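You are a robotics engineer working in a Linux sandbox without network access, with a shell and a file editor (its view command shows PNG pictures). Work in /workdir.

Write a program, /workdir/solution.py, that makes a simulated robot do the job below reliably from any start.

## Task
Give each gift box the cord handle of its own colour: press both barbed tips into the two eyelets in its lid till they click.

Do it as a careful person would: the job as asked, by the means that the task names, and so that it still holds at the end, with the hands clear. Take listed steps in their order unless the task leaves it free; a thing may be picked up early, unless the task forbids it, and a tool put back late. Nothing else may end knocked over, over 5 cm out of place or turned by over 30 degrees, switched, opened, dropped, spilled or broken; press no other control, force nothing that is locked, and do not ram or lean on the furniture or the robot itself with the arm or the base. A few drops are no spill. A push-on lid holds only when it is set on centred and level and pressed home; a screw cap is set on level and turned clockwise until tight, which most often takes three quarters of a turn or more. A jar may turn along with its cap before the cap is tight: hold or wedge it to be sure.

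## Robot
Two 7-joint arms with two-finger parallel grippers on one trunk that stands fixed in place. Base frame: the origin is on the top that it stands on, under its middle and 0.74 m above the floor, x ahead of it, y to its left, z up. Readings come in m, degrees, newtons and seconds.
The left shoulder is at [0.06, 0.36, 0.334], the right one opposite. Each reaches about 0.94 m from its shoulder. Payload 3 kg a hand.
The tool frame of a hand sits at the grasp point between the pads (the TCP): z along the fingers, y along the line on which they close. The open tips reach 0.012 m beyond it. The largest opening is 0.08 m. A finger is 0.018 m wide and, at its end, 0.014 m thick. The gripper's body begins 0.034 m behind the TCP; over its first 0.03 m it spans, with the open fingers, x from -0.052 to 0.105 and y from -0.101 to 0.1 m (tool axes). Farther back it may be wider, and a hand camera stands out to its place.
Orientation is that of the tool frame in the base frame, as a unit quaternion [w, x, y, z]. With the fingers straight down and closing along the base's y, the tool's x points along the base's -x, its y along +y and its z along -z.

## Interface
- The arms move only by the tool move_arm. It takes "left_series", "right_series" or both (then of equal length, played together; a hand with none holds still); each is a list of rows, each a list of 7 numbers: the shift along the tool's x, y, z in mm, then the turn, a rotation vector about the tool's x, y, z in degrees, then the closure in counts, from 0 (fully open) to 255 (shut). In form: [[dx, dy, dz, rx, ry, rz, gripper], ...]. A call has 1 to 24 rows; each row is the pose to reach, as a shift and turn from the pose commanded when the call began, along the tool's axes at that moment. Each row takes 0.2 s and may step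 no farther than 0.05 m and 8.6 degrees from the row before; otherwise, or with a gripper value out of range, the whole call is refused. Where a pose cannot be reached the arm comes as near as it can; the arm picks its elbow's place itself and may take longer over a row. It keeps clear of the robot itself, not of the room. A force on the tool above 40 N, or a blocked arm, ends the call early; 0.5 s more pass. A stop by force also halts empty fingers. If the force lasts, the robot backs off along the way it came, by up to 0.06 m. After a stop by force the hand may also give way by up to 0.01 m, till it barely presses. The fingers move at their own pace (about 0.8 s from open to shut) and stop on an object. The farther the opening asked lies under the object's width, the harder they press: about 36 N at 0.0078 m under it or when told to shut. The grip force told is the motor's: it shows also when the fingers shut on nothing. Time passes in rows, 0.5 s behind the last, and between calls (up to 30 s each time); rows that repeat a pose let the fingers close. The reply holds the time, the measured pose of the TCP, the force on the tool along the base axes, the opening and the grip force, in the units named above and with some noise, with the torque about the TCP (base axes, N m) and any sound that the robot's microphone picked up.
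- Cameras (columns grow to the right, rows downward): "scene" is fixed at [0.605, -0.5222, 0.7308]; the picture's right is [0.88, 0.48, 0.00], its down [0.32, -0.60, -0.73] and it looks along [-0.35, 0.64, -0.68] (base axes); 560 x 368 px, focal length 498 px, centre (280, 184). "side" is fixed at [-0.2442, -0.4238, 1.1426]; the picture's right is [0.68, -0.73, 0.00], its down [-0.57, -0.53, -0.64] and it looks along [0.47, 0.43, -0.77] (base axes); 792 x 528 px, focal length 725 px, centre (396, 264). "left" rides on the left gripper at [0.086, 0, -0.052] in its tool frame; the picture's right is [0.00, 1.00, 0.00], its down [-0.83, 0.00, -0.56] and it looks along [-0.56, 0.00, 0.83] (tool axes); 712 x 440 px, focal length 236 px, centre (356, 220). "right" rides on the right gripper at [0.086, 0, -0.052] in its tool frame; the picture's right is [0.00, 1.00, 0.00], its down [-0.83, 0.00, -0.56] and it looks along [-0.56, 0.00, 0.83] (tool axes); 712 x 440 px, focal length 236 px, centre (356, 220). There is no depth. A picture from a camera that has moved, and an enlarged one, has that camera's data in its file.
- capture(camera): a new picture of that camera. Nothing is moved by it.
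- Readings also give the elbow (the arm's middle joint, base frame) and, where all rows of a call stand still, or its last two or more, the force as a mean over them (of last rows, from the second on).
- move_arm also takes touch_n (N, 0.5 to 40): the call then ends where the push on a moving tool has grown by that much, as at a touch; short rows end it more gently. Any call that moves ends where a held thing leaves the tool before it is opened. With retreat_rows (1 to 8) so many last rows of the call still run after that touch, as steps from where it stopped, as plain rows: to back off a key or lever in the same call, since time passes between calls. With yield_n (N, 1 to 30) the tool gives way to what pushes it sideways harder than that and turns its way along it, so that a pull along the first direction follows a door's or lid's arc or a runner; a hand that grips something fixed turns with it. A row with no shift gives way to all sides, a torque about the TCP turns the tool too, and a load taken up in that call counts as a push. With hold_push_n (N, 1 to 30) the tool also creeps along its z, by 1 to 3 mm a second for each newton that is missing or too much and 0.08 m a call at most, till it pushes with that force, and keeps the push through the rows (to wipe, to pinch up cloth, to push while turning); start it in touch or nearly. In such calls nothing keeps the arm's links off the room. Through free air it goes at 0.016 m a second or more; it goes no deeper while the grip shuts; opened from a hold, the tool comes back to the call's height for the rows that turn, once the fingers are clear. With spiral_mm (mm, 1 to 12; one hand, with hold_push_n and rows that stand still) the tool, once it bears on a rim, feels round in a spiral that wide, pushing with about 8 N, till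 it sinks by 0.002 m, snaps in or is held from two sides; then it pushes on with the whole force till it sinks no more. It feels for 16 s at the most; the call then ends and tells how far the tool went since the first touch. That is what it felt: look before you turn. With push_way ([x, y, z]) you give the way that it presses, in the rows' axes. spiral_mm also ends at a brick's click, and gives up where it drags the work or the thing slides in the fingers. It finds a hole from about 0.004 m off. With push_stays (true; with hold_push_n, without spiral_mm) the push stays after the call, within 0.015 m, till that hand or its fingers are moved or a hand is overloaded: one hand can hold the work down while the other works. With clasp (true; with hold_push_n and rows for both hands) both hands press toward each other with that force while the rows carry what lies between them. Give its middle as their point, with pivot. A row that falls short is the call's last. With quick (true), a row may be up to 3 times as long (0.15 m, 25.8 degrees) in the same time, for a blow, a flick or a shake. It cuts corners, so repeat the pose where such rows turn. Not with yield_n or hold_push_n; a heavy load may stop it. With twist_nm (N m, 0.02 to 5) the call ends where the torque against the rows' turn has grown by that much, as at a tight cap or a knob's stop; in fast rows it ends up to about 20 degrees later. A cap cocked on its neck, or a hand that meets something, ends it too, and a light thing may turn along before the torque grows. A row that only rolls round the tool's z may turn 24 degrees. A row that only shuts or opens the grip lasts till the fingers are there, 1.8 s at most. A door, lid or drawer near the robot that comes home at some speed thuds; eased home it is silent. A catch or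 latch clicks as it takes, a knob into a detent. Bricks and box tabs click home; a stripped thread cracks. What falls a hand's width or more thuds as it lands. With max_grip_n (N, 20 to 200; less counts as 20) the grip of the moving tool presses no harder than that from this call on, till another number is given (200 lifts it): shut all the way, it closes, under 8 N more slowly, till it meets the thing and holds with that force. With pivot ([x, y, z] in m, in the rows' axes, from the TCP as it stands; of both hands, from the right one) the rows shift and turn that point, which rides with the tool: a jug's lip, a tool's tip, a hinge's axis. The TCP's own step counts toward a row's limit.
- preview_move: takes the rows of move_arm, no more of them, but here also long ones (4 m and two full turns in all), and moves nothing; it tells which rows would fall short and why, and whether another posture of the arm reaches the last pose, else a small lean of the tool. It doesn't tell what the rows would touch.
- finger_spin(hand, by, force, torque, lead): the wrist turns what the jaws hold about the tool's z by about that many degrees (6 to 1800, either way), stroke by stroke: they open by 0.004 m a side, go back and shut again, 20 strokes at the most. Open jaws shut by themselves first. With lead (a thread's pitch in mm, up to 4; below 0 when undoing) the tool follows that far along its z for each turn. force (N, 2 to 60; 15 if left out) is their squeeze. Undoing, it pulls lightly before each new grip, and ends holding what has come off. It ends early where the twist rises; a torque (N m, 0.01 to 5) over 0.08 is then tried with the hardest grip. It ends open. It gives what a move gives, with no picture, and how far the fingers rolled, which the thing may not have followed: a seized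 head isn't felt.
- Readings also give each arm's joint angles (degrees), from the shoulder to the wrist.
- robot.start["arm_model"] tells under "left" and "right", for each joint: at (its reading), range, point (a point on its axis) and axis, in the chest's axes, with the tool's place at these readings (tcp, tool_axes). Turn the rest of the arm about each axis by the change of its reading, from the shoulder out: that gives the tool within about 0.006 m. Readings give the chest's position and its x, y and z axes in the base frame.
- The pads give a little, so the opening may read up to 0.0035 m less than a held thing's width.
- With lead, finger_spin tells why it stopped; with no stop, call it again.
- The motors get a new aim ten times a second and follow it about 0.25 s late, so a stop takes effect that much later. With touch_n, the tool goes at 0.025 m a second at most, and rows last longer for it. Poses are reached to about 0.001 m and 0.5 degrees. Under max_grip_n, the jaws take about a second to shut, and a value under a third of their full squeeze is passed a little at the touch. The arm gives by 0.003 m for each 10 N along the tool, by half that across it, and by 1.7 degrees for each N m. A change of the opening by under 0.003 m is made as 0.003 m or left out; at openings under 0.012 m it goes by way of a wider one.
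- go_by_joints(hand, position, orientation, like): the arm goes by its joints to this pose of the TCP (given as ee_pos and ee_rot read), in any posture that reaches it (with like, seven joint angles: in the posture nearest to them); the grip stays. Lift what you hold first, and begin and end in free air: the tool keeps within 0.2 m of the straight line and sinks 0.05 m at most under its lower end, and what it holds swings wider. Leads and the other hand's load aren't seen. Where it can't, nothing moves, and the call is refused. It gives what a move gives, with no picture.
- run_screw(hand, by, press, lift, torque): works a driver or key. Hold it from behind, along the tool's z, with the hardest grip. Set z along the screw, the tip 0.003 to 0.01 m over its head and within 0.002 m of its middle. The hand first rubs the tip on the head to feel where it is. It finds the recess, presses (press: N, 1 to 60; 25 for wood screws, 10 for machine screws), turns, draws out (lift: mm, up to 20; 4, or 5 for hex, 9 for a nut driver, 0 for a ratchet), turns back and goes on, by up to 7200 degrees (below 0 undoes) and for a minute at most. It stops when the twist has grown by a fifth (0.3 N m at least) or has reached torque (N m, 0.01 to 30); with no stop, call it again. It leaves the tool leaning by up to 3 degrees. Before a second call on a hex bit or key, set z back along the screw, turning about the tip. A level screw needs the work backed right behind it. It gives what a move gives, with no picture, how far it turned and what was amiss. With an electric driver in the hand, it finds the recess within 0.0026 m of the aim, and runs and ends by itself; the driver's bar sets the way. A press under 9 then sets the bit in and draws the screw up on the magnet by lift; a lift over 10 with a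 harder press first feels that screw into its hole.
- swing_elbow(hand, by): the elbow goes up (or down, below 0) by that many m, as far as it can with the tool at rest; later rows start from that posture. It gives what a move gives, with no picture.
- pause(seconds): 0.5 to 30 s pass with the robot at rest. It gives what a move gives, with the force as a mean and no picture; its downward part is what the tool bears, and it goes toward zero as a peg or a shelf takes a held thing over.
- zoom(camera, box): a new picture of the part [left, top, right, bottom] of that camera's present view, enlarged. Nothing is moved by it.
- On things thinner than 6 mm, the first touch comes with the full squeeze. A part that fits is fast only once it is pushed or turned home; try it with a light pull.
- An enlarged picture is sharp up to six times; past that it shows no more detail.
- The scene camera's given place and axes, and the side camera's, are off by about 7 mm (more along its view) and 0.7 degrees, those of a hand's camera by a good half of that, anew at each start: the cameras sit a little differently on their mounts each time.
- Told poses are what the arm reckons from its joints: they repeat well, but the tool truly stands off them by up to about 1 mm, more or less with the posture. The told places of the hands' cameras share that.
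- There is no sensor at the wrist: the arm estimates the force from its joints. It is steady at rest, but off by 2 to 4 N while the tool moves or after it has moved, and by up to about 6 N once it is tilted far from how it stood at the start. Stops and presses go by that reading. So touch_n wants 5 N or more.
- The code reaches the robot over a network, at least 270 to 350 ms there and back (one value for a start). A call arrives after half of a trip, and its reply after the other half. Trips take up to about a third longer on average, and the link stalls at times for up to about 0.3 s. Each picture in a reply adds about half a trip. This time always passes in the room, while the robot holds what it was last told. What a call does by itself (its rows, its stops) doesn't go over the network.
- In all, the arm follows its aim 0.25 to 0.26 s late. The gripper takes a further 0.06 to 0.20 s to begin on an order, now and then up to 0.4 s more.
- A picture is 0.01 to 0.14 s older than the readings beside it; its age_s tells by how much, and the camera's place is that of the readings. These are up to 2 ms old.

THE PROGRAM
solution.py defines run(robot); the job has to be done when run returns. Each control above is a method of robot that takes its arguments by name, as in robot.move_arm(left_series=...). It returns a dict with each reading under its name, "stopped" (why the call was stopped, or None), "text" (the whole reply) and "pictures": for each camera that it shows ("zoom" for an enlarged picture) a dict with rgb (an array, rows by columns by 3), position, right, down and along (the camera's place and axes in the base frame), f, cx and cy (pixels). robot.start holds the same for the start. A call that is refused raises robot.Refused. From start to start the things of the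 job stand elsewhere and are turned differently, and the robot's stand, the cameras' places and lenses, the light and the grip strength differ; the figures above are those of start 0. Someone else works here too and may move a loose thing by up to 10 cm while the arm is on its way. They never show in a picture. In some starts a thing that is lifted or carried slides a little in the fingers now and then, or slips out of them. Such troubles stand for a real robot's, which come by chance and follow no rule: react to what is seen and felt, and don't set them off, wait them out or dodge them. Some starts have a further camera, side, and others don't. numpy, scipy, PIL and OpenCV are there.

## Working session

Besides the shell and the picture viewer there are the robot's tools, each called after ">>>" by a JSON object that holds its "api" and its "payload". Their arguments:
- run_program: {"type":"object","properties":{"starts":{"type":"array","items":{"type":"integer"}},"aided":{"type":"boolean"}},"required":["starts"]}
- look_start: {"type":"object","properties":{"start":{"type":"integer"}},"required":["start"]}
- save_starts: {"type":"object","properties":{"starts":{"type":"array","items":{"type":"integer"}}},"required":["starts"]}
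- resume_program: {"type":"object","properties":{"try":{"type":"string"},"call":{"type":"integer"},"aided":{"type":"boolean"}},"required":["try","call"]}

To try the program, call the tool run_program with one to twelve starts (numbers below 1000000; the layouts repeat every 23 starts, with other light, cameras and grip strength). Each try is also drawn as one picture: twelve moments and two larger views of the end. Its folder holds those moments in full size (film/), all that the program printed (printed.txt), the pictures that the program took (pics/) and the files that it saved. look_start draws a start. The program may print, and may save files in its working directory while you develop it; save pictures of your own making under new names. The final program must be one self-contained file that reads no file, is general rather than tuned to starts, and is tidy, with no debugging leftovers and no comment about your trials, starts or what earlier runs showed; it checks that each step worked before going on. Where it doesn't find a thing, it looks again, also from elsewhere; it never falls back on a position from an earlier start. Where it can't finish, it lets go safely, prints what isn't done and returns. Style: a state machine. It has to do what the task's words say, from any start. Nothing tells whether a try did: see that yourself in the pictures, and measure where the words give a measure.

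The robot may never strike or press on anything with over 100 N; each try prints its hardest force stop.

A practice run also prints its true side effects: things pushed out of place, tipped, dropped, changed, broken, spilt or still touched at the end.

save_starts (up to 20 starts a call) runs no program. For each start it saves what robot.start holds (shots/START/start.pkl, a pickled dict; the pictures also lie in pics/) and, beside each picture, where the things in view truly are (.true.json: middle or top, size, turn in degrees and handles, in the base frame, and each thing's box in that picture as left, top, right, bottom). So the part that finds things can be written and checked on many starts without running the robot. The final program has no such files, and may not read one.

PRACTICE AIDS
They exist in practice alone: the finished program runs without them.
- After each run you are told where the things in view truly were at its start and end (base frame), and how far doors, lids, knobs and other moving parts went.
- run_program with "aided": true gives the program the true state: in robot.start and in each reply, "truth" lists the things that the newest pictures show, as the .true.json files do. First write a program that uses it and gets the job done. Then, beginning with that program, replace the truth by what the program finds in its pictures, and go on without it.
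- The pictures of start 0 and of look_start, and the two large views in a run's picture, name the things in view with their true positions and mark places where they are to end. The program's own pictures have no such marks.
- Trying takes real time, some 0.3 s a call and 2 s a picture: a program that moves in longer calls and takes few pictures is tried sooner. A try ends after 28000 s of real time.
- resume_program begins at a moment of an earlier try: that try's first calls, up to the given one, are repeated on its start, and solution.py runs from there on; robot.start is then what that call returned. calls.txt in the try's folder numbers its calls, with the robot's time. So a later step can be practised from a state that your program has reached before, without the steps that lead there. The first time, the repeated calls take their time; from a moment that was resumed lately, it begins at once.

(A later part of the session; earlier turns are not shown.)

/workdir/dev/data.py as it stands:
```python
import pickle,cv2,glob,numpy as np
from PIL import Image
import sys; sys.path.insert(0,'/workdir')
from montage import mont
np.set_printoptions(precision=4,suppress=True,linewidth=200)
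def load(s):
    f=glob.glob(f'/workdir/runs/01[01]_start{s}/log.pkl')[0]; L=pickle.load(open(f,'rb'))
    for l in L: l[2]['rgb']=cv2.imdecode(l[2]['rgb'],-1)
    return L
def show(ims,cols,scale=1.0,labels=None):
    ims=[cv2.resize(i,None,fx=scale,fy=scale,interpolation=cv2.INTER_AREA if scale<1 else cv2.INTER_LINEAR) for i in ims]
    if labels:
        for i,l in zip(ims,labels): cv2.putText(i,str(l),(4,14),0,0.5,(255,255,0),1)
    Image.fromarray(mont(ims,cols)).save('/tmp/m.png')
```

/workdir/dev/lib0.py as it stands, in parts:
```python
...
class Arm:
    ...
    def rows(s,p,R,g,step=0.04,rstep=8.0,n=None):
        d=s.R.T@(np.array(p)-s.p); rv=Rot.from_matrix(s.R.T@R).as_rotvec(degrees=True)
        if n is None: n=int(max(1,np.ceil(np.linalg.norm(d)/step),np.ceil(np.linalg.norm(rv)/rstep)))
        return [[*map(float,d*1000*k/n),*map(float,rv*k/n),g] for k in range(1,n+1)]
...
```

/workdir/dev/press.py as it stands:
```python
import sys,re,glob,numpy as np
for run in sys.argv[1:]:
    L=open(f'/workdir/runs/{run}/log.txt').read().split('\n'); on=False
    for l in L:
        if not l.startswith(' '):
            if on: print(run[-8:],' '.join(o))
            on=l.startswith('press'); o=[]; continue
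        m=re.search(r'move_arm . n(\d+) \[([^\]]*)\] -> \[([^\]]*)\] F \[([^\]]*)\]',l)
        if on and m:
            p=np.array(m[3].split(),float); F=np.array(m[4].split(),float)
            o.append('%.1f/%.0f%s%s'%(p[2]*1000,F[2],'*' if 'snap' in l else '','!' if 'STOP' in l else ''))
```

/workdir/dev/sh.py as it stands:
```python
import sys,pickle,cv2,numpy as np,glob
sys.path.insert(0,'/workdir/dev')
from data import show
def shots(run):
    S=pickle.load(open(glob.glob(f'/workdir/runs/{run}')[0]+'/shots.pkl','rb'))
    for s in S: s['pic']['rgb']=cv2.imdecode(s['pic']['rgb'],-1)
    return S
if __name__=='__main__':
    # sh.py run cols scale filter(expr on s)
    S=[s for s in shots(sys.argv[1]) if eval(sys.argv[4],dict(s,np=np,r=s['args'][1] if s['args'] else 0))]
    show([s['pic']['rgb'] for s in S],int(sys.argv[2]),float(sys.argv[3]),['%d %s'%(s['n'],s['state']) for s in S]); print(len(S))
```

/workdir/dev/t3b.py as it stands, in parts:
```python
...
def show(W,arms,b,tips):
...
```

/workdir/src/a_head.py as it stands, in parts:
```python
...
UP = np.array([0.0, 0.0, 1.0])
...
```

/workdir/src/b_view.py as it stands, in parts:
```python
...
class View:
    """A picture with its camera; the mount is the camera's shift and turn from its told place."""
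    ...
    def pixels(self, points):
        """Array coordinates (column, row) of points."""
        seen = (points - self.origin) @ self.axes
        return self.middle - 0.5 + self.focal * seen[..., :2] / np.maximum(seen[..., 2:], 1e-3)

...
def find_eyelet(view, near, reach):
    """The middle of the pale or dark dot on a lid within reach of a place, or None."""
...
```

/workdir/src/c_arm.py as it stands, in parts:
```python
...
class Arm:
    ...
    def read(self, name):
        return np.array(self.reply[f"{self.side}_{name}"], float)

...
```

View /tmp/m.png

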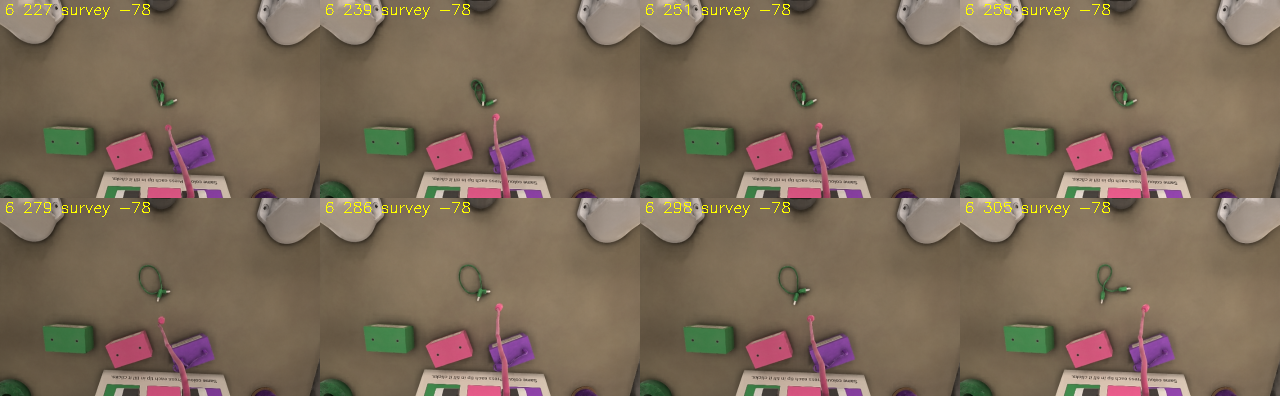

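>>> {"api": "run_program", "payload": {"starts": [1,2,3,4,5,6,7,8,9,10,11,31], "aided": true}}

```text
start 1: the program ran to its end; ended at 464 s after 287 calls; force stops 0; side effects: none; picture: runs/020_start1/film.png
truly, at the start (base frame, m): purple cord handle middle [0.247, -0.017, 0.003]; purple cord tip middle [0.319, -0.015, 0.007], turned -107.0 degrees; purple cord tip middle [0.301, -0.074, 0.006], turned -107.0 degrees; pink cord handle middle [0.2, -0.2, 0.003]; pink cord tip middle [0.245, -0.138, 0.007], turned -59.0 degrees; pink cord tip middle [0.276, -0.19, 0.007], turned -59.0 degrees; green cord handle middle [0.174, -0.031, 0.003]; green cord tip middle [0.213, 0.034, 0.006], turned -59.0 degrees; green cord tip middle [0.243, -0.012, 0.007], turned -66.0 degrees; green gift box middle [0.451, -0.274, 0.03], turned -104.0 degrees; handle chart middle [0.616, -0.127, 0.113], turned -93.0 degrees; purple gift box middle [0.422, 0.1, 0.03], turned -62.0 degrees; purple cord spool middle [0.635, 0.38, 0.045], turned -90.0 degrees; pink gift box middle [0.414, -0.056, 0.03], turned -79.0 degrees; green webbing roll middle [0.625, -0.53, 0.013], turned -90.0 degrees
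truly, at the end (base frame, m): purple cord handle middle [0.436, 0.069, 0.077]; purple cord tip middle [0.439, 0.069, 0.066], turned 102.0 degrees; purple cord tip middle [0.405, 0.132, 0.066], turned -38.0 degrees; pink cord handle middle [0.428, -0.042, 0.077]; pink cord tip middle [0.407, -0.02, 0.066], turned -127.0 degrees; pink cord tip middle [0.421, -0.091, 0.066], turned -177.0 degrees; green cord handle middle [0.457, -0.281, 0.076]; green cord tip middle [0.46, -0.24, 0.066], turned 117.0 degrees; green cord tip middle [0.442, -0.309, 0.066], turned 53.0 degrees
463 s ScagCLRgClumPo ScagCLRgClumPo ScagClumPo ScagCLRgClumPo ScagClumPo ScagClumPo SF [np.int64(2), np.int64(2), np.int64(2)]

start 2: the program ran to its end; ended at 440 s after 279 calls; force stops 0; side effects: none; picture: runs/020_start2/film.png
truly, at the start (base frame, m): purple cord handle middle [0.226, -0.042, 0.003]; purple cord tip middle [0.286, 0.004, 0.007], turned -76.0 degrees; purple cord tip middle [0.301, -0.054, 0.007], turned -76.0 degrees; pink cord handle middle [0.263, -0.128, 0.003]; pink cord tip middle [0.334, -0.102, 0.007], turned -94.0 degrees; pink cord tip middle [0.331, -0.162, 0.007], turned -94.0 degrees; green cord handle middle [0.213, 0.154, 0.003]; green cord tip middle [0.281, 0.187, 0.007], turned -87.0 degrees; green cord tip middle [0.284, 0.127, 0.007], turned -87.0 degrees; handle chart middle [0.623, 0.034, 0.113], turned -93.0 degrees; purple gift box middle [0.468, 0.207, 0.03], turned -95.0 degrees; green gift box middle [0.438, -0.129, 0.03], turned -106.0 degrees; pink gift box middle [0.43, 0.049, 0.03], turned -108.0 degrees; purple cord spool middle [0.635, 0.48, 0.045], turned -90.0 degrees
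truly, at the end (base frame, m): purple cord handle middle [0.476, 0.211, 0.075]; purple cord tip middle [0.471, 0.243, 0.066], turned 123.0 degrees; purple cord tip middle [0.464, 0.171, 0.066], turned -1.0 degrees; pink cord handle middle [0.461, 0.047, 0.064]; pink cord tip middle [0.441, 0.083, 0.067], turned 97.0 degrees; pink cord tip middle [0.419, 0.015, 0.066], turned 31.0 degrees; green cord handle middle [0.447, -0.13, 0.071]; green cord tip middle [0.448, -0.095, 0.066], turned -168.0 degrees; green cord tip middle [0.428, -0.163, 0.066], turned -169.0 degrees
440 s ScagClumPo Scao ScagCLRgClumPXPo ScagClumPo ScagClumPo ScagClumPo ScagClumPo SF [np.int64(2), np.int64(2), np.int64(2)]

start 3: the program ran to its end; ended at 390 s after 255 calls; force stops 0; side effects: none; picture: runs/020_start3/film.png
truly, at the start (base frame, m): purple cord handle middle [0.209, 0.035, 0.003]; purple cord tip middle [0.265, 0.085, 0.007], turned -72.0 degrees; purple cord tip middle [0.284, 0.029, 0.007], turned -72.0 degrees; pink cord handle middle [0.202, -0.114, 0.003]; pink cord tip middle [0.278, -0.105, 0.007], turned -106.0 degrees; pink cord tip middle [0.261, -0.162, 0.007], turned -106.0 degrees; green cord handle middle [0.189, 0.175, 0.003]; green cord tip middle [0.262, 0.195, 0.007], turned -99.0 degrees; green cord tip middle [0.253, 0.135, 0.007], turned -99.0 degrees; purple cord spool middle [0.635, 0.48, 0.045], turned -90.0 degrees; handle chart middle [0.61, -0.008, 0.113], turned -87.0 degrees; purple gift box middle [0.44, 0.228, 0.03], turned -110.0 degrees; green gift box middle [0.425, -0.196, 0.03], turned -94.0 degrees; pink gift box middle [0.416, 0.037, 0.03], turned -120.0 degrees; green webbing roll middle [0.625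, -0.43, 0.013], turned -90.0 degrees
truly, at the end (base frame, m): purple cord handle middle [0.465, 0.242, 0.078]; purple cord tip middle [0.452, 0.262, 0.066], turned 112.0 degrees; purple cord tip middle [0.427, 0.195, 0.067], turned 148.0 degrees; pink cord handle middle [0.415, 0.025, 0.075]; pink cord tip middle [0.433, 0.069, 0.066], turned 152.0 degrees; pink cord tip middle [0.398, 0.006, 0.066], turned 19.0 degrees; green cord handle middle [0.439, -0.204, 0.072]; green cord tip middle [0.428, -0.16, 0.066], turned -172.0 degrees; green cord tip middle [0.423, -0.232, 0.068], turned 170.0 degrees
390 s ScagClumPo ScagClumPo ScagClumPo ScagClumPo ScagClumPo ScagClumPXPo SF [np.int64(2), np.int64(2), np.int64(2)]

start 4: the program ran to its end; ended at 495 s after 307 calls; force stops 0; side effects: none; picture: runs/020_start4/film.png
truly, at the start (base frame, m): purple cord handle middle [0.278, -0.085, 0.003]; purple cord tip middle [0.343, -0.045, 0.007], turned -82.0 degrees; purple cord tip middle [0.351, -0.105, 0.007], turned -82.0 degrees; pink cord handle middle [0.226, -0.205, 0.003]; pink cord tip middle [0.284, -0.156, 0.007], turned -72.0 degrees; pink cord tip middle [0.302, -0.213, 0.007], turned -72.0 degrees; green cord handle middle [0.181, 0.021, 0.003]; green cord tip middle [0.254, 0.043, 0.007], turned -96.0 degrees; green cord tip middle [0.247, -0.017, 0.007], turned -96.0 degrees; purple gift box middle [0.421, 0.095, 0.03], turned -95.0 degrees; green gift box middle [0.432, -0.234, 0.03], turned -76.0 degrees; handle chart middle [0.617, -0.124, 0.113], turned -94.0 degrees; purple cord spool middle [0.635, 0.38, 0.045], turned -90.0 degrees; pink gift box middle [0.431, -0.077, 0.03], turned -92.0 degrees
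truly, at the end (base frame, m): purple cord handle middle [0.435, 0.084, 0.078]; purple cord tip middle [0.424, 0.13, 0.066], turned 19.0 degrees; purple cord tip middle [0.418, 0.059, 0.066], turned -7.0 degrees; pink cord handle middle [0.432, -0.088, 0.074]; pink cord tip middle [0.432, -0.041, 0.066], turned 117.0 degrees; pink cord tip middle [0.43, -0.113, 0.067], turned 62.0 degrees; green cord handle middle [0.429, -0.227, 0.075]; green cord tip middle [0.441, -0.269, 0.066], turned 150.0 degrees; green cord tip middle [0.424, -0.199, 0.068], turned -27.0 degrees
495 s ScagClumPo ScagClumPo ScagClumPo ScagClumPmPmPmPmPmPmPo ScagCLRgClumPo ScagCLRgClumPo SF [np.int64(2), np.int64(2), np.int64(2)]

start 5: the program ran to its end; ended at 596 s after 350 calls; force stops 0; side effects: none; picture: runs/020_start5/film.png
truly, at the start (base frame, m): purple cord handle middle [0.163, -0.056, 0.003]; purple cord tip middle [0.212, 0.001, 0.007], turned -64.0 degrees; purple cord tip middle [0.238, -0.052, 0.007], turned -64.0 degrees; pink cord handle middle [0.031, -0.139, 0.003]; pink cord tip middle [0.1, -0.106, 0.007], turned -88.0 degrees; pink cord tip middle [0.102, -0.166, 0.007], turned -88.0 degrees; green cord handle middle [0.13, 0.116, 0.003]; green cord tip middle [0.167, 0.183, 0.007], turned -52.0 degrees; green cord tip middle [0.204, 0.136, 0.007], turned -52.0 degrees; handle chart middle [0.527, 0.024, 0.113], turned -89.0 degrees; purple cord spool middle [0.535, 0.43, 0.045], turned -90.0 degrees; purple gift box middle [0.317, 0.124, 0.03], turned -87.0 degrees; green gift box middle [0.338, -0.206, 0.03], turned -83.0 degrees; pink gift box middle [0.347, -0.05, 0.03], turned -106.0 degrees; green webbing roll middle [0.525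, -0.48, 0.013], turned -90.0 degrees
truly, at the end (base frame, m): purple cord handle middle [0.325, 0.132, 0.076]; purple cord tip middle [0.316, 0.161, 0.066], turned -168.0 degrees; purple cord tip middle [0.319, 0.088, 0.066], turned 159.0 degrees; pink cord handle middle [0.353, -0.058, 0.075]; pink cord tip middle [0.337, -0.085, 0.066], turned 7.0 degrees; pink cord tip middle [0.357, -0.015, 0.066], turned -121.0 degrees; green cord handle middle [0.347, -0.21, 0.076]; green cord tip middle [0.342, -0.242, 0.066], turned -113.0 degrees; green cord tip middle [0.334, -0.17, 0.066], turned 50.0 degrees
596 s ScagClumPo ScagCLRgClumPmPmPmPmPmPmPo ScagClumPo ScagClumPo ScagCLo ScagCLo ScagCLRgClumPo ScagClumPo SF [np.int64(2), np.int64(2), np.int64(2)]

start 6: the program ran to its end; ended at 384 s after 247 calls; force stops 0; side effects: none; picture: runs/020_start6/film.png
truly, at the start (base frame, m): purple cord handle middle [0.263, -0.09, 0.003]; purple cord tip middle [0.338, -0.092, 0.007], turned -115.0 degrees; purple cord tip middle [0.313, -0.146, 0.007], turned -115.0 degrees; pink cord handle middle [0.137, -0.154, 0.003]; pink cord tip middle [0.208, -0.126, 0.007], turned -92.0 degrees; pink cord tip middle [0.206, -0.186, 0.007], turned -92.0 degrees; green cord handle middle [0.257, 0.071, 0.003]; green cord tip middle [0.331, 0.086, 0.007], turned -102.0 degrees; green cord tip middle [0.319, 0.027, 0.007], turned -102.0 degrees; handle chart middle [0.618, 0.012, 0.113], turned -92.0 degrees; green gift box middle [0.406, -0.279, 0.03], turned -93.0 degrees; green webbing roll middle [0.625, -0.53, 0.013], turned -90.0 degrees; purple gift box middle [0.449, 0.097, 0.03], turned -68.0 degrees; pink gift box middle [0.439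, -0.093, 0.03], turned -71.0 degrees; purple cord spool middle [0.635, 0.38, 0.045], turned -90.0 degrees
truly, at the end (base frame, m): purple cord handle middle [0.481, 0.1, 0.063]; purple cord tip middle [0.436, 0.13, 0.066], turned 151.0 degrees; purple cord tip middle [0.463, 0.063, 0.066], turned 29.0 degrees; pink cord handle middle [0.457, -0.12, 0.081]; pink cord tip middle [0.427, -0.059, 0.066], turned 17.0 degrees; pink cord tip middle [0.451, -0.127, 0.067], turned -66.0 degrees; green cord handle middle [0.396, -0.271, 0.074]; green cord tip middle [0.404, -0.315, 0.066], turned -134.0 degrees; green cord tip middle [0.408, -0.243, 0.066], turned -78.0 degrees
384 s ScagClumPo ScagClumPo ScagClumPo ScagClumPo ScagClumPo ScagClumPo SF [np.int64(2), np.int64(2), np.int64(2)]

start 7: the program ran to its end; ended at 514 s after 308 calls; force stops 0; side effects: none; picture: runs/020_start7/film.png
truly, at the start (base frame, m): purple cord handle middle [0.292, 0.016, 0.003]; purple cord tip middle [0.339, 0.076, 0.007], turned -62.0 degrees; purple cord tip middle [0.368, 0.023, 0.007], turned -62.0 degrees; pink cord handle middle [0.258, -0.194, 0.003]; pink cord tip middle [0.307, -0.135, 0.007], turned -63.0 degrees; pink cord tip middle [0.334, -0.189, 0.007], turned -63.0 degrees; green cord handle middle [0.136, 0.13, 0.003]; green cord tip middle [0.211, 0.143, 0.007], turned -104.0 degrees; green cord tip middle [0.197, 0.084, 0.007], turned -104.0 degrees; purple cord spool middle [0.635, 0.48, 0.045], turned -90.0 degrees; green gift box middle [0.429, -0.172, 0.03], turned -111.0 degrees; handle chart middle [0.624, 0.035, 0.113], turned -91.0 degrees; purple gift box middle [0.422, 0.166, 0.03], turned -99.0 degrees; green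 webbing roll middle [0.625, -0.43, 0.013], turned -90.0 degrees; pink gift box middle [0.456, 0.008, 0.03], turned -94.0 degrees
truly, at the end (base frame, m): purple cord handle middle [0.425, 0.181, 0.074]; purple cord tip middle [0.416, 0.131, 0.066], turned 161.0 degrees; purple cord tip middle [0.427, 0.202, 0.066], turned -75.0 degrees; pink cord handle middle [0.461, 0.008, 0.074]; pink cord tip middle [0.454, -0.028, 0.066], turned 38.0 degrees; pink cord tip middle [0.458, 0.044, 0.066], turned -33.0 degrees; green cord handle middle [0.438, -0.176, 0.071]; green cord tip middle [0.442, -0.139, 0.066], turned -100.0 degrees; green cord tip middle [0.416, -0.206, 0.066], turned 167.0 degrees
514 s ScagCLRgClumPo ScagClumPo ScagClumPo ScagCLRgClumPo ScagClumPo ScagClumPmPmPmPmPmPmPmPo SF [np.int64(2), np.int64(2), np.int64(2)]

start 8: the program ran to its end; ended at 677 s after 421 calls; force stops 0; side effects: none; picture: runs/020_start8/film.png
truly, at the start (base frame, m): purple cord handle middle [0.135, -0.011, 0.003]; purple cord tip middle [0.197, 0.039, 0.006], turned -80.0 degrees; purple cord tip middle [0.208, -0.025, 0.006], turned -81.0 degrees; pink cord handle middle [0.093, -0.055, 0.003]; pink cord tip middle [0.153, -0.003, 0.006], turned -61.0 degrees; pink cord tip middle [0.164, -0.059, 0.006], turned -70.0 degrees; green cord handle middle [0.179, 0.12, 0.003]; green cord tip middle [0.242, 0.163, 0.007], turned -79.0 degrees; green cord tip middle [0.253, 0.104, 0.007], turned -79.0 degrees; handle chart middle [0.524, 0.123, 0.113], turned -89.0 degrees; purple cord spool middle [0.535, 0.53, 0.045], turned -90.0 degrees; pink gift box middle [0.345, 0.085, 0.03], turned -90.0 degrees; green gift box middle [0.328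, -0.054, 0.03], turned -86.0 degrees; purple gift box middle [0.352, 0.25, 0.03], turned -96.0 degrees
truly, at the end (base frame, m): purple cord handle middle [0.379, 0.272, 0.066]; purple cord tip middle [0.348, 0.214, 0.066], turned -108.0 degrees; purple cord tip middle [0.355, 0.286, 0.066], turned 72.0 degrees; pink cord handle middle [0.352, 0.083, 0.075]; pink cord tip middle [0.346, 0.049, 0.067], turned 18.0 degrees; pink cord tip middle [0.345, 0.121, 0.067], turned -112.0 degrees; green cord handle middle [0.303, -0.078, 0.07]; green cord tip middle [0.325, -0.018, 0.066], turned 96.0 degrees; green cord tip middle [0.33, -0.09, 0.066], turned 38.0 degrees
677 s ScagClumPo ScagCClumPo ScagCLRgCluCAo ScagClumPo Scao ScagCLo ScagClumPXPXPo ScagCLRgClumPo ScagCLRgClumPo SF [np.int64(2), np.int64(2), np.int64(2)]

start 9: the program ran to its end; ended at 477 s after 284 calls; force stops 0; side effects: none; picture: runs/020_start9/film.png
truly, at the start (base frame, m): purple cord handle middle [0.32, -0.095, 0.003]; purple cord tip middle [0.377, -0.045, 0.007], turned -72.0 degrees; purple cord tip middle [0.395, -0.102, 0.007], turned -72.0 degrees; pink cord handle middle [0.195, -0.179, 0.003]; pink cord tip middle [0.247, -0.124, 0.007], turned -66.0 degrees; pink cord tip middle [0.271, -0.179, 0.007], turned -66.0 degrees; green cord handle middle [0.154, 0.114, 0.003]; green cord tip middle [0.229, 0.104, 0.007], turned -120.0 degrees; green cord tip middle [0.199, 0.053, 0.007], turned -120.0 degrees; handle chart middle [0.618, 0.031, 0.113], turned -90.0 degrees; green gift box middle [0.421, -0.229, 0.03], turned -70.0 degrees; purple cord spool middle [0.635, 0.43, 0.045], turned -90.0 degrees; purple gift box middle [0.45, 0.166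, 0.03], turned -116.0 degrees; pink gift box middle [0.453, -0.005, 0.03], turned -93.0 degrees; green webbing roll middle [0.625, -0.48, 0.013], turned -90.0 degrees
truly, at the end (base frame, m): purple cord handle middle [0.464, 0.178, 0.074]; purple cord tip middle [0.434, 0.133, 0.066], turned 118.0 degrees; purple cord tip middle [0.465, 0.199, 0.066], turned -52.0 degrees; pink cord handle middle [0.453, -0.025, 0.075]; pink cord tip middle [0.454, 0.031, 0.066], turned 118.0 degrees; pink cord tip middle [0.451, -0.041, 0.066], turned 63.0 degrees; green cord handle middle [0.404, -0.239, 0.072]; green cord tip middle [0.408, -0.195, 0.066], turned 147.0 degrees; green cord tip middle [0.433, -0.263, 0.066], turned -158.0 degrees
477 s ScagClumPo ScagClumPo ScacagCLRgClumPo ScagClumPo ScagCLRgClumPo ScagCLRgClumPo SF [np.int64(2), np.int64(2), np.int64(2)]

start 10: the program ran to its end; ended at 423 s after 263 calls; force stops 0; side effects: none; picture: runs/020_start10/film.png
truly, at the start (base frame, m): purple cord handle middle [0.257, -0.049, 0.003]; purple cord tip middle [0.332, -0.037, 0.007], turned -104.0 degrees; purple cord tip middle [0.318, -0.095, 0.007], turned -104.0 degrees; pink cord handle middle [0.173, -0.149, 0.003]; pink cord tip middle [0.231, -0.099, 0.007], turned -72.0 degrees; pink cord tip middle [0.249, -0.157, 0.007], turned -72.0 degrees; green cord handle middle [0.25, 0.036, 0.003]; green cord tip middle [0.287, 0.102, 0.007], turned -52.0 degrees; green cord tip middle [0.324, 0.055, 0.007], turned -52.0 degrees; green webbing roll middle [0.625, -0.48, 0.013], turned -90.0 degrees; green gift box middle [0.468, -0.194, 0.03], turned -94.0 degrees; handle chart middle [0.614, -0.018, 0.113], turned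 -91.0 degrees; purple gift box middle [0.446, 0.182, 0.03], turned -118.0 degrees; purple cord spool middle [0.635, 0.43, 0.045], turned -90.0 degrees; pink gift box middle [0.427, -0.043, 0.03], turned -113.0 degrees
truly, at the end (base frame, m): purple cord handle middle [0.465, 0.203, 0.073]; purple cord tip middle [0.429, 0.15, 0.066], turned 153.0 degrees; purple cord tip middle [0.463, 0.214, 0.067], turned -42.0 degrees; pink cord handle middle [0.436, -0.053, 0.073]; pink cord tip middle [0.413, -0.077, 0.066], turned 167.0 degrees; pink cord tip middle [0.441, -0.01, 0.067], turned -39.0 degrees; green cord handle middle [0.477, -0.199, 0.075]; green cord tip middle [0.47, -0.159, 0.066], turned -158.0 degrees; green cord tip middle [0.466, -0.231, 0.066], turned 82.0 degrees
422 s ScagClumPo ScagClumPo ScagClumPo ScagClumPo ScagClumPXPXPo ScagClumPo SF [np.int64(2), np.int64(2), np.int64(2)]

start 11: the program ran to its end; ended at 410 s after 262 calls; force stops 0; side effects: none; picture: runs/020_start11/film.png
truly, at the start (base frame, m): purple cord handle middle [0.265, 0.048, 0.003]; purple cord tip middle [0.339, 0.062, 0.007], turned -102.0 degrees; purple cord tip middle [0.326, 0.003, 0.007], turned -102.0 degrees; pink cord handle middle [0.219, -0.096, 0.003]; pink cord tip middle [0.289, -0.068, 0.007], turned -91.0 degrees; pink cord tip middle [0.288, -0.128, 0.007], turned -91.0 degrees; green cord handle middle [0.187, 0.163, 0.003]; green cord tip middle [0.261, 0.179, 0.007], turned -101.0 degrees; green cord tip middle [0.249, 0.12, 0.007], turned -101.0 degrees; handle chart middle [0.624, 0.049, 0.113], turned -87.0 degrees; purple gift box middle [0.453, 0.222, 0.03], turned -117.0 degrees; green gift box middle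 [0.447, -0.123, 0.03], turned -80.0 degrees; pink gift box middle [0.46, 0.029, 0.03], turned -94.0 degrees; purple cord spool middle [0.635, 0.48, 0.045], turned -90.0 degrees; green webbing roll middle [0.625, -0.43, 0.013], turned -90.0 degrees
truly, at the end (base frame, m): purple cord handle middle [0.464, 0.235, 0.074]; purple cord tip middle [0.437, 0.19, 0.066], turned 170.0 degrees; purple cord tip middle [0.469, 0.255, 0.066], turned -72.0 degrees; pink cord handle middle [0.492, 0.034, 0.063]; pink cord tip middle [0.463, 0.066, 0.066], turned 107.0 degrees; pink cord tip middle [0.458, -0.007, 0.066], turned 41.0 degrees; green cord handle middle [0.457, -0.115, 0.076]; green cord tip middle [0.441, -0.087, 0.067], turned -174.0 degrees; green cord tip middle [0.453, -0.158, 0.066], turned 162.0 degrees
410 s ScagClumPo ScagClumPo ScagClumPo ScagCLRgClumPo ScagClumPo ScagClumPo SF [np.int64(2), np.int64(2), np.int64(2)]

start 31: the program ran to its end; ended at 683 s after 418 calls; force stops 0; side effects: none; picture: runs/020_start31/film.png
truly, at the start (base frame, m): purple cord handle middle [0.135, -0.011, 0.003]; purple cord tip middle [0.197, 0.039, 0.006], turned -80.0 degrees; purple cord tip middle [0.208, -0.025, 0.006], turned -81.0 degrees; pink cord handle middle [0.093, -0.055, 0.003]; pink cord tip middle [0.153, -0.003, 0.006], turned -61.0 degrees; pink cord tip middle [0.164, -0.059, 0.006], turned -70.0 degrees; green cord handle middle [0.179, 0.12, 0.003]; green cord tip middle [0.242, 0.163, 0.007], turned -79.0 degrees; green cord tip middle [0.253, 0.104, 0.007], turned -79.0 degrees; handle chart middle [0.524, 0.123, 0.113], turned -89.0 degrees; purple cord spool middle [0.535, 0.53, 0.045], turned -90.0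 degrees; purple gift box middle [0.352, 0.25, 0.03], turned -96.0 degrees; green gift box middle [0.328, -0.054, 0.03], turned -86.0 degrees; pink gift box middle [0.345, 0.085, 0.03], turned -90.0 degrees
truly, at the end (base frame, m): purple cord handle middle [0.359, 0.246, 0.073]; purple cord tip middle [0.348, 0.214, 0.066], turned 163.0 degrees; purple cord tip middle [0.355, 0.286, 0.066], turned 63.0 degrees; pink cord handle middle [0.316, 0.077, 0.064]; pink cord tip middle [0.345, 0.121, 0.066], turned -162.0 degrees; pink cord tip middle [0.346, 0.049, 0.066], turned 28.0 degrees; green cord handle middle [0.31, -0.083, 0.069]; green cord tip middle [0.325, -0.018, 0.066], turned 98.0 degrees; green cord tip middle [0.33, -0.09, 0.066], turned 49.0 degrees
682 s ScagClumPo Scao Scao ScagCLRgCClumPo ScagCLRgClumPo ScagCLRgCluCLRgClumPo ScagCLRgClumPXPo ScagCLo ScagCLRgClumPo SF [np.int64(2), np.int64(2), np.int64(2)]
```

```bash
cd /workdir; python dev/press.py $(cd runs; ls -d 020_*) | sed 's/^.*start/s/' | cut -c1-150
```

```text
s1 88.3/4 87.2/5 85.5/7 83.6/8 82.2/12 79.1/9 77.2/14* 77.2/3
s1 92.5/2 91.2/6 89.8/7 87.3/9 86.2/14 81.7/10* 81.7/6
s1 90.0/0 88.6/2 87.3/5 85.0/6 83.7/12 82.5/15 78.4/14* 78.5/7
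s1 88.5/2 86.8/4 86.2/6 83.4/5 82.4/12 81.5/17 77.1/14* 77.2/6
s1 91.4/2 89.5/4 88.0/8 86.0/10 85.0/18 83.2/24 81.5/27 77.9/25* 78.0/6
s1 90.6/3 88.7/6 87.3/6 85.2/8 84.1/14 83.3/19 78.7/16* 78.7/4
s10 90.9/1 89.9/4 89.0/6 86.5/7 85.8/12 81.1/10* 81.0/5
s10 88.9/3 87.5/5 86.3/8 83.5/9 82.8/13 78.3/10* 78.3/5
s10 91.5/3 90.3/6 89.1/9 86.7/10 85.5/15 81.0/14* 81.0/8
s10 88.9/-2 87.8/1 86.7/4 84.4/6 83.0/13 78.7/7* 78.7/2
s10 89.8/0 88.6/2 87.8/3 85.4/6 84.5/12 83.9/16 83.4/22 83.5/4
s10 82.7/12 82.3/14 82.0/18 82.1/1
s10 84.9/14 84.3/18 80.5/12* 80.6/3
s10 89.5/-2 87.9/1 86.7/3 84.1/5 82.8/10 78.7/6* 78.7/2
s11 89.6/3 88.1/5 87.2/7 84.8/10 83.0/16 79.0/10* 79.0/7
s11 89.7/6 88.2/8 87.0/11 84.3/11 83.1/17 79.6/13* 79.6/10
s11 90.5/6 89.2/8 88.0/11 85.7/11 84.5/17 79.6/14* 79.6/12
s11 91.3/7 90.8/10 88.1/9 86.0/11 84.4/16 83.4/21 79.0/18* 79.1/10
s11 90.5/0 89.3/3 88.1/6 85.6/7 84.4/12 83.3/15 79.4/12* 79.5/5
s11 90.5/7 89.2/9 87.8/11 85.5/13 84.2/20 80.1/15* 80.1/10
s2 89.4/2 88.3/4 87.1/7 84.5/9 82.9/15 78.5/10* 78.5/6
s2 90.1/-0 89.8/4 89.3/7 85.0/4 84.1/10 83.3/14 82.1/20 82.2/5
s2 83.2/11 78.8/8* 78.9/2
s2 89.1/2 87.7/5 86.9/6 83.9/8 83.4/12 82.3/16 78.0/12* 78.1/7
s2 88.6/0 87.5/3 86.6/6 84.2/8 83.2/12 78.4/8* 78.4/6
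s2 89.7/-0 88.9/2 87.2/5 84.6/7 83.8/10 79.6/5* 79.6/1
s2 91.5/-1 90.0/2 89.0/4 86.2/6 84.8/11 81.1/8* 81.1/3
s3 90.8/-0 89.7/2 88.4/5 85.9/7 84.9/12 80.4/8* 80.4/3
s3 89.7/2 87.7/5 87.0/6 84.6/8 83.4/13 78.8/10* 78.8/6
s3 89.0/4 87.8/6 85.7/4 83.9/11 80.6/9* 80.6/6
s3 90.6/4 89.5/6 87.3/5 86.2/10 85.1/14 80.6/12* 80.6/5
s3 90.0/3 88.4/4 87.2/7 84.9/7 83.9/12 79.4/10* 79.4/6
s3 89.7/3 89.3/7 87.6/7 85.3/8 84.8/11 84.1/17 83.8/23 83.8/5
s3 83.8/13 83.1/14 79.0/12* 79.0/5
s31 90.5/2 89.0/4 86.7/4 85.3/10 83.9/16 79.8/11* 79.9/5
s31 87.1/1 85.8/4 84.6/6 82.1/8 80.6/15 76.6/12* 76.6/6
s31 90.0/-1 88.2/2 87.0/3 84.3/2 83.1/9 81.9/14 78.0/10* 78.0/6
s31 87.7/1 86.3/4 85.3/5 83.0/6 81.5/11 77.5/7* 77.5/3
s31 87.6/0 86.4/4 84.5/2 83.3/8 82.3/12 81.8/20 81.8/1
s31 81.3/14 77.6/8* 77.7/2
s31 89.6/-2 88.3/1 87.3/3 84.7/5 83.4/8 82.8/14 78.4/10* 78.5/1
s4 89.3/-1 88.4/2 87.4/3 84.9/6 83.7/11 79.3/8* 79.3/2
s4 89.6/4 88.3/7 85.5/8 84.4/12 83.1/17 78.9/12* 78.9/6
s4 89.1/4 88.1/5 85.4/7 84.3/11 82.8/19 78.8/13* 78.8/8
s4 93.8/5 93.8/8 98.8/-1
s4 93.9/3 93.9/8 99.2/0
s4 93.6/6 93.6/11 98.7/0
s4 93.7/5 93.7/10 93.6/14 98.0/-0
s4 93.7/2 93.7/9 93.6/14 98.7/0
s4 93.8/4 93.7/9 93.7/14 98.0/0
s4 93.1/1 91.9/3 90.4/6 87.9/6 86.6/11 85.6/16 82.9/16* 83.3/5
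s4 89.9/1 89.0/3 88.1/5 85.7/6 84.4/11 80.0/9* 80.0/4
s4 95.0/1 93.9/3 92.5/6 90.6/9 90.3/17 88.8/22 83.9/16* 83.9/6
s5 89.7/2 88.0/6 87.0/8 84.9/10 83.1/16 79.2/11* 79.2/7
s5 92.2/8 92.0/18 97.0/1
s5 92.2/6 92.1/14 92.0/18 97.2/0
s5 92.3/3 92.2/12 96.8/-1
s5 92.1/6 92.0/14 92.0/21 96.3/-0
s5 92.0/2 91.9/9 91.8/17 97.2/1
s5 92.0/4 91.7/15 91.6/19 97.1/1
s5 91.1/1 90.0/3 88.1/6 85.8/7 84.3/15 79.9/9* 79.9/5
s5 90.3/2 89.0/5 87.5/8 85.4/10 83.3/17 79.7/11* 79.7/7
s5 90.3/1 89.1/4 86.9/3 86.0/11 84.6/16 81.5/16 79.3/20* 79.4/-0
s5 87.4/3 85.7/5 84.5/8 82.2/11 81.5/18 76.6/12* 76.6/5
s5 89.4/0 88.2/2 86.7/6 84.3/8 82.8/14 78.4/11* 78.4/10
s6 89.0/4 87.6/6 85.5/6 83.9/12 82.5/17 78.4/10* 78.4/10
s6 90.2/0 88.9/2 87.9/5 85.4/6 84.0/10 83.1/15 79.0/11* 79.0/2
s6 90.1/-0 88.7/2 87.6/4 85.0/6 84.0/10 79.3/6* 79.3/3
s6 89.6/2 88.8/4 87.7/6 85.0/8 84.0/12 80.0/9* 80.0/5
s6 91.0/2 89.6/4 88.4/7 86.1/8 84.9/13 80.3/10* 80.3/6
s6 88.9/3 87.6/5 86.5/7 84.1/8 83.1/13 78.3/10* 78.3/5
s7 90.5/2 89.5/3 87.1/3 85.8/8 83.9/14 80.1/10* 80.2/4
s7 91.4/2 90.2/3 89.0/8 86.4/8 85.3/13 80.9/9* 80.9/5
s7 91.8/1 90.5/4 89.1/7 86.9/7 85.6/13 80.7/10* 80.8/5
s7 97.8/2 96.5/4 94.1/4 93.1/10 92.0/16 87.6/12* 87.7/2
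s7 89.1/0 87.7/1 86.5/3 84.1/5 83.2/10 82.1/15 78.0/12* 78.1/5
s7 90.4/7 90.4/12 94.2/-1
s7 90.2/6 90.2/13 90.1/19 95.1/0
s7 90.3/8 90.2/13 94.8/-0
s7 90.2/8 90.1/13 95.0/-0
s7 90.3/8 90.2/14 90.2/20 94.7/0
s7 90.0/5 90.0/13 94.9/1
s7 89.9/6 89.7/13 89.6/20 94.8/-1
s7 89.5/12 88.7/10 86.9/8 83.7/8 82.6/12 77.9/12* 78.0/10
s8 90.3/1 88.9/7 87.9/6 85.1/10 83.8/16 79.6/12* 79.6/7
s8 89.7/-1 88.2/2 86.9/3 84.5/6 83.2/12 78.7/8* 78.7/3
s8 89.4/4 88.5/8 87.1/9 84.7/8 83.9/14 79.0/11* 78.9/7
s8 89.4/4 88.4/6 87.4/8 84.4/9 83.6/12 82.9/15 82.5/21 82.6/5
s8 83.3/13 83.1/16 82.4/20 82.5/6
s8 84.2/13 83.8/16 80.0/14* 80.0/7
s8 88.6/1 87.1/6 86.0/7 83.4/9 82.2/15 78.0/10* 78.0/3
s8 89.1/1 87.6/3 86.6/5 84.0/8 82.8/12 78.7/9* 78.7/5
s9 92.0/2 91.0/4 88.3/4 87.4/8 86.1/12 81.5/9* 81.5/4
s9 91.5/2 90.6/4 87.9/3 86.9/8 85.6/14 81.4/8* 81.4/3
s9 90.3/2 89.3/6 87.0/4 85.6/12 82.3/10 80.4/13* 80.5/5
s9 90.9/3 89.7/4 88.8/6 86.4/7 85.7/13 84.7/17 80.3/15* 80.4/4
s9 90.6/0 89.2/4 87.9/7 85.5/8 84.3/13 79.9/9* 79.9/4
s9 91.7/-1 90.4/2 88.6/5 86.3/7 84.9/14 80.7/9* 80.7/5
```

```bash
cd /workdir; for s in 4 5 7; do awk '/^locate_eyelet/{buf=""} {buf=buf"\n"$0} /^aim/{c++; if(c==2 && !done){print buf; done=1}} /^let_go/{c=0}' runs/020_start$s/log.txt | grep -vE "zoom|capture|cpu" | sed 's/ n[0-9]* \[[^]]*\]//; s/like \[[^]]*\]//; s/  */ /g' | cut -c1-190; done
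```

```text
locate_eyelet @269.5 #158
 hold [20.0932 -0.255 27.0673] 35.8 -> [21.363 1.2146 28.8181] 35.8
 #162 273.5 move_arm l -> [ 0.4165 -0.1921 0.1227] F [-0.3 0.3 0.4] w 0.0105 q [ -8. 63. 66. 119. -146. 41. 102.]
 boxes -85 [0.4204 0.0938] 84.9 [1 1] m0; -27 [ 0.4307 -0.0772] 88.3 [0 0] m0; 135 [ 0.4326 -0.2344] 103.7 [1 0] m0
line_up @273.5 #162
 hold [21.363 1.2146 28.8181] 35.8 -> [21.3301 1.1171 28.7699] 35.8
 boxes -85 [0.4204 0.0938] 84.9 [1 1] m0; -27 [ 0.4307 -0.0772] 88.3 [0 0] m0; 135 [ 0.4349 -0.2324] 103.7 [1 0] m0
aim @273.5 #164
 #165 276.6 move_arm l -> [ 0.418 -0.1896 0.0982] F [-1.9 0. 0.5] w 0.0105 q [ -7. 65. 64. 118. -149. 42. 102.]
 hold [21.3301 1.1171 28.7699] 35.8 -> [21.4123 1.3572 28.8807] 35.8
press @276.6 #166
 #167 278.9 move_arm l -> [ 0.418 -0.1896 0.0938] F [-1.5 0.3 4.7] w 0.0109 q [ -7. 66. 63. 118. -150. 42. 103.]
 #168 280.1 move_arm l -> [ 0.418 -0.1898 0.0938] F [-1.7 0.9 7.7] w 0.0109 q [ -7. 66. 63. 118. -150. 42. 103.]
 #169 281.4 move_arm l -> [ 0.4182 -0.1897 0.0988] F [-1.2 0.1 -1.1] w 0.0109 q [ -7. 65. 64. 118. -149. 42. 102.]
aim @281.4 #169

locate_eyelet @168.9 #95
 hold [17.0643 0.0453 29.5005] 42.7 -> [17.07 -0.5997 29.4028] 42.5
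 #99 173.1 move_arm r -> [ 0.3424 -0.2514 0.1212] F [-0.4 -4.1 -0.1] w 0.0111 q [ -28. -8. 31. 168. 78. 53. -157.]
 boxes -82 [0.3177 0.1235] 92.6 [0 0] m0; -24 [ 0.3466 -0.0504] 74.0 [0 0] m0; 133 [ 0.338 -0.2055] 96.7 [0 1] m1
line_up @173.1 #99
 hold [17.07 -0.5997 29.4028] 42.5 -> [16.9965 -0.2253 29.4716] 42.5
 boxes -82 [0.3177 0.1235] 92.6 [0 0] m0; -24 [ 0.3466 -0.0504] 74.0 [0 0] m0; 133 [ 0.3336 -0.2055] 96.7 [0 1] m1
aim @173.1 #101
 #102 176.3 move_arm r -> [ 0.3374 -0.2519 0.0968] F [-0.9 -3.7 2. ] w 0.0111 q [ -29. -1. 31. 167. 80. 49. -161.]
 hold [16.9965 -0.2253 29.4716] 42.5 -> [17.2225 -0.458 29.7914] 42.3
press @176.3 #103
 #104 178.8 move_arm r -> [ 0.3375 -0.2518 0.0922] F [-2.3 -2.3 7.9] w 0.0111 q [ -29. 1. 31. 167. 81. 48. -162.]
 #105 180.0 move_arm r -> [ 0.3377 -0.2522 0.092 ] F [-4.1 -2.7 18.5] w 0.0111 q [ -29. 1. 31. 166. 80. 48. -163.]
 #106 181.3 move_arm r -> [ 0.3369 -0.2515 0.097 ] F [-1.7 -3.9 0.9] w 0.0107 q [ -28. -1. 31. 167. 80. 49. -162.]
aim @181.3 #106

locate_eyelet @440.5 #251
 hold [19.6584 -0.585 25.9048] 35.6 -> [19.2853 -1.41 25.4754] 35.6
 #255 444.6 move_arm l -> [0.4268 0.2124 0.1193] F [0. 1.9 1.9] w 0.0115 q [ 2. 5. 4. 156. 92. 51. -156.]
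 boxes -83 [0.4213 0.1671] 80.5 [1 0] m0; -23 [0.4545 0.0074] 86.3 [1 1] m1; 132 [ 0.4274 -0.1724] 68.8 [1 1] m1
line_up @444.6 #255
 hold [19.2853 -1.41 25.4754] 35.6 -> [19.1582 -1.4775 25.321 ] 35.6
 boxes -83 [0.4158 0.1662] 80.5 [1 0] m0; -23 [0.4545 0.0074] 86.3 [1 1] m1; 132 [ 0.4274 -0.1724] 68.8 [1 1] m1
aim @444.6 #257
 #258 447.7 move_arm l -> [0.422 0.2107 0.095 ] F [0.7 1.5 0.6] w 0.0115 q [ 2. 10. 4. 155. 95. 51. -162.]
 hold [19.1582 -1.4775 25.321 ] 35.6 -> [19.1489 -1.6502 25.3286] 35.6
press @447.7 #259
 #260 450.1 move_arm l -> [0.4219 0.2104 0.0904] F [-0.2 0.4 7. ] w 0.0115 q [ 2. 11. 4. 155. 96. 51. -163.]
 #261 451.4 move_arm l -> [0.4219 0.2104 0.0904] F [-1.2 0.6 11.8] w 0.0115 q [ 2. 11. 4. 155. 96. 51. -163.]
 #262 452.8 move_arm l -> [0.4218 0.2096 0.0942] F [ 0.8 2. -1.3] w 0.0115 q [ 2. 10. 5. 155. 95. 51. -162.]
aim @452.8 #262
```

```bash
cd /workdir; python - <<'E'
import sys,re,glob; sys.path.insert(0,'/workdir/dev')
from sh import *
for f in('a_head','b_view','c_arm','d_world'): exec(open(f'/workdir/src/{f}.py').read())
ims=[];lab=[];rows=[]
for run in sorted(glob.glob('/workdir/runs/020_*')):
    run=run.split('/')[-1]
    for s in shots(run):
        if s['state']=='line_up' and abs(s['args'][1]-0.02)<1e-9:
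            v=View(s['pic'],s['mount']); e=s['args'][0]; f=find_eyelet(v,e,0.008)
            side=s['turn'][:,1]; ahead=np.cross(side,UP)
            if f is None: rows.append('none'); d=(9,9)
            else: d=((f-e)@side*1000,(f-e)@ahead*1000); rows.append('%.1f,%.1f'%d)
            if abs(d[0])>1.5:
                im=s['pic']['rgb'].copy(); cv2.circle(im,tuple(np.round(v.pixels(e)).astype(int).tolist()),4,(255,255,0),-1)
                if f is not None: cv2.circle(im,tuple(np.round(v.pixels(f)).astype(int).tolist()),4,(255,0,0),-1)
                ims.append(im); lab.append('%s %d'%(run[9:],s['n']))
    print(run,' | '.join(rows)); rows=[]
show(ims,4,0.45,lab)
E
```

```text
020_start1 -0.3,-2.3 | none | -0.1,-3.3 | -0.2,-3.2 | 0.1,-2.9 | none
020_start10 -0.1,-0.7 | none | 0.4,-2.5 | -0.2,-1.2 | 1.1,1.1 | none
020_start11 0.1,-0.2 | 0.2,-2.4 | -0.2,-2.3 | 0.2,-2.0 | -0.6,0.8 | -0.1,-6.1
020_start2 -0.2,0.8 | 0.7,-2.4 | -0.5,0.3 | 0.2,-0.9 | 1.1,-0.4 | 0.2,-2.6
020_start3 -0.5,-0.7 | -0.1,0.3 | -1.2,4.7 | -0.0,0.6 | -1.2,2.5 | none
020_start31 0.5,2.2 | 0.2,-1.3 | -0.6,-1.0 | 0.4,-0.3 | 0.4,0.9 | -0.0,2.7 | 0.1,-0.9
020_start4 1.3,1.1 | none | 0.3,-0.0 | 3.0,6.7 | -0.3,-0.5 | 0.4,-0.7
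020_start5 0.9,-0.1 | 4.3,4.6 | 0.0,-0.8 | none | 0.8,0.2 | -0.3,-0.1
020_start6 1.1,1.0 | none | 0.0,-0.1 | 0.2,-0.2 | 0.2,2.6 | 0.0,0.5
020_start7 0.9,1.7 | 0.3,-0.5 | -0.3,-1.9 | -0.1,0.3 | 0.5,1.0 | -5.5,-1.1
020_start8 -0.1,0.3 | -0.3,0.1 | -0.3,0.2 | -0.1,0.1 | -0.0,0.6 | 0.0,-0.9 | -0.5,1.2
020_start9 -0.2,3.0 | none | 0.0,2.5 | none | -0.3,-0.5 | 0.2,0.6
```

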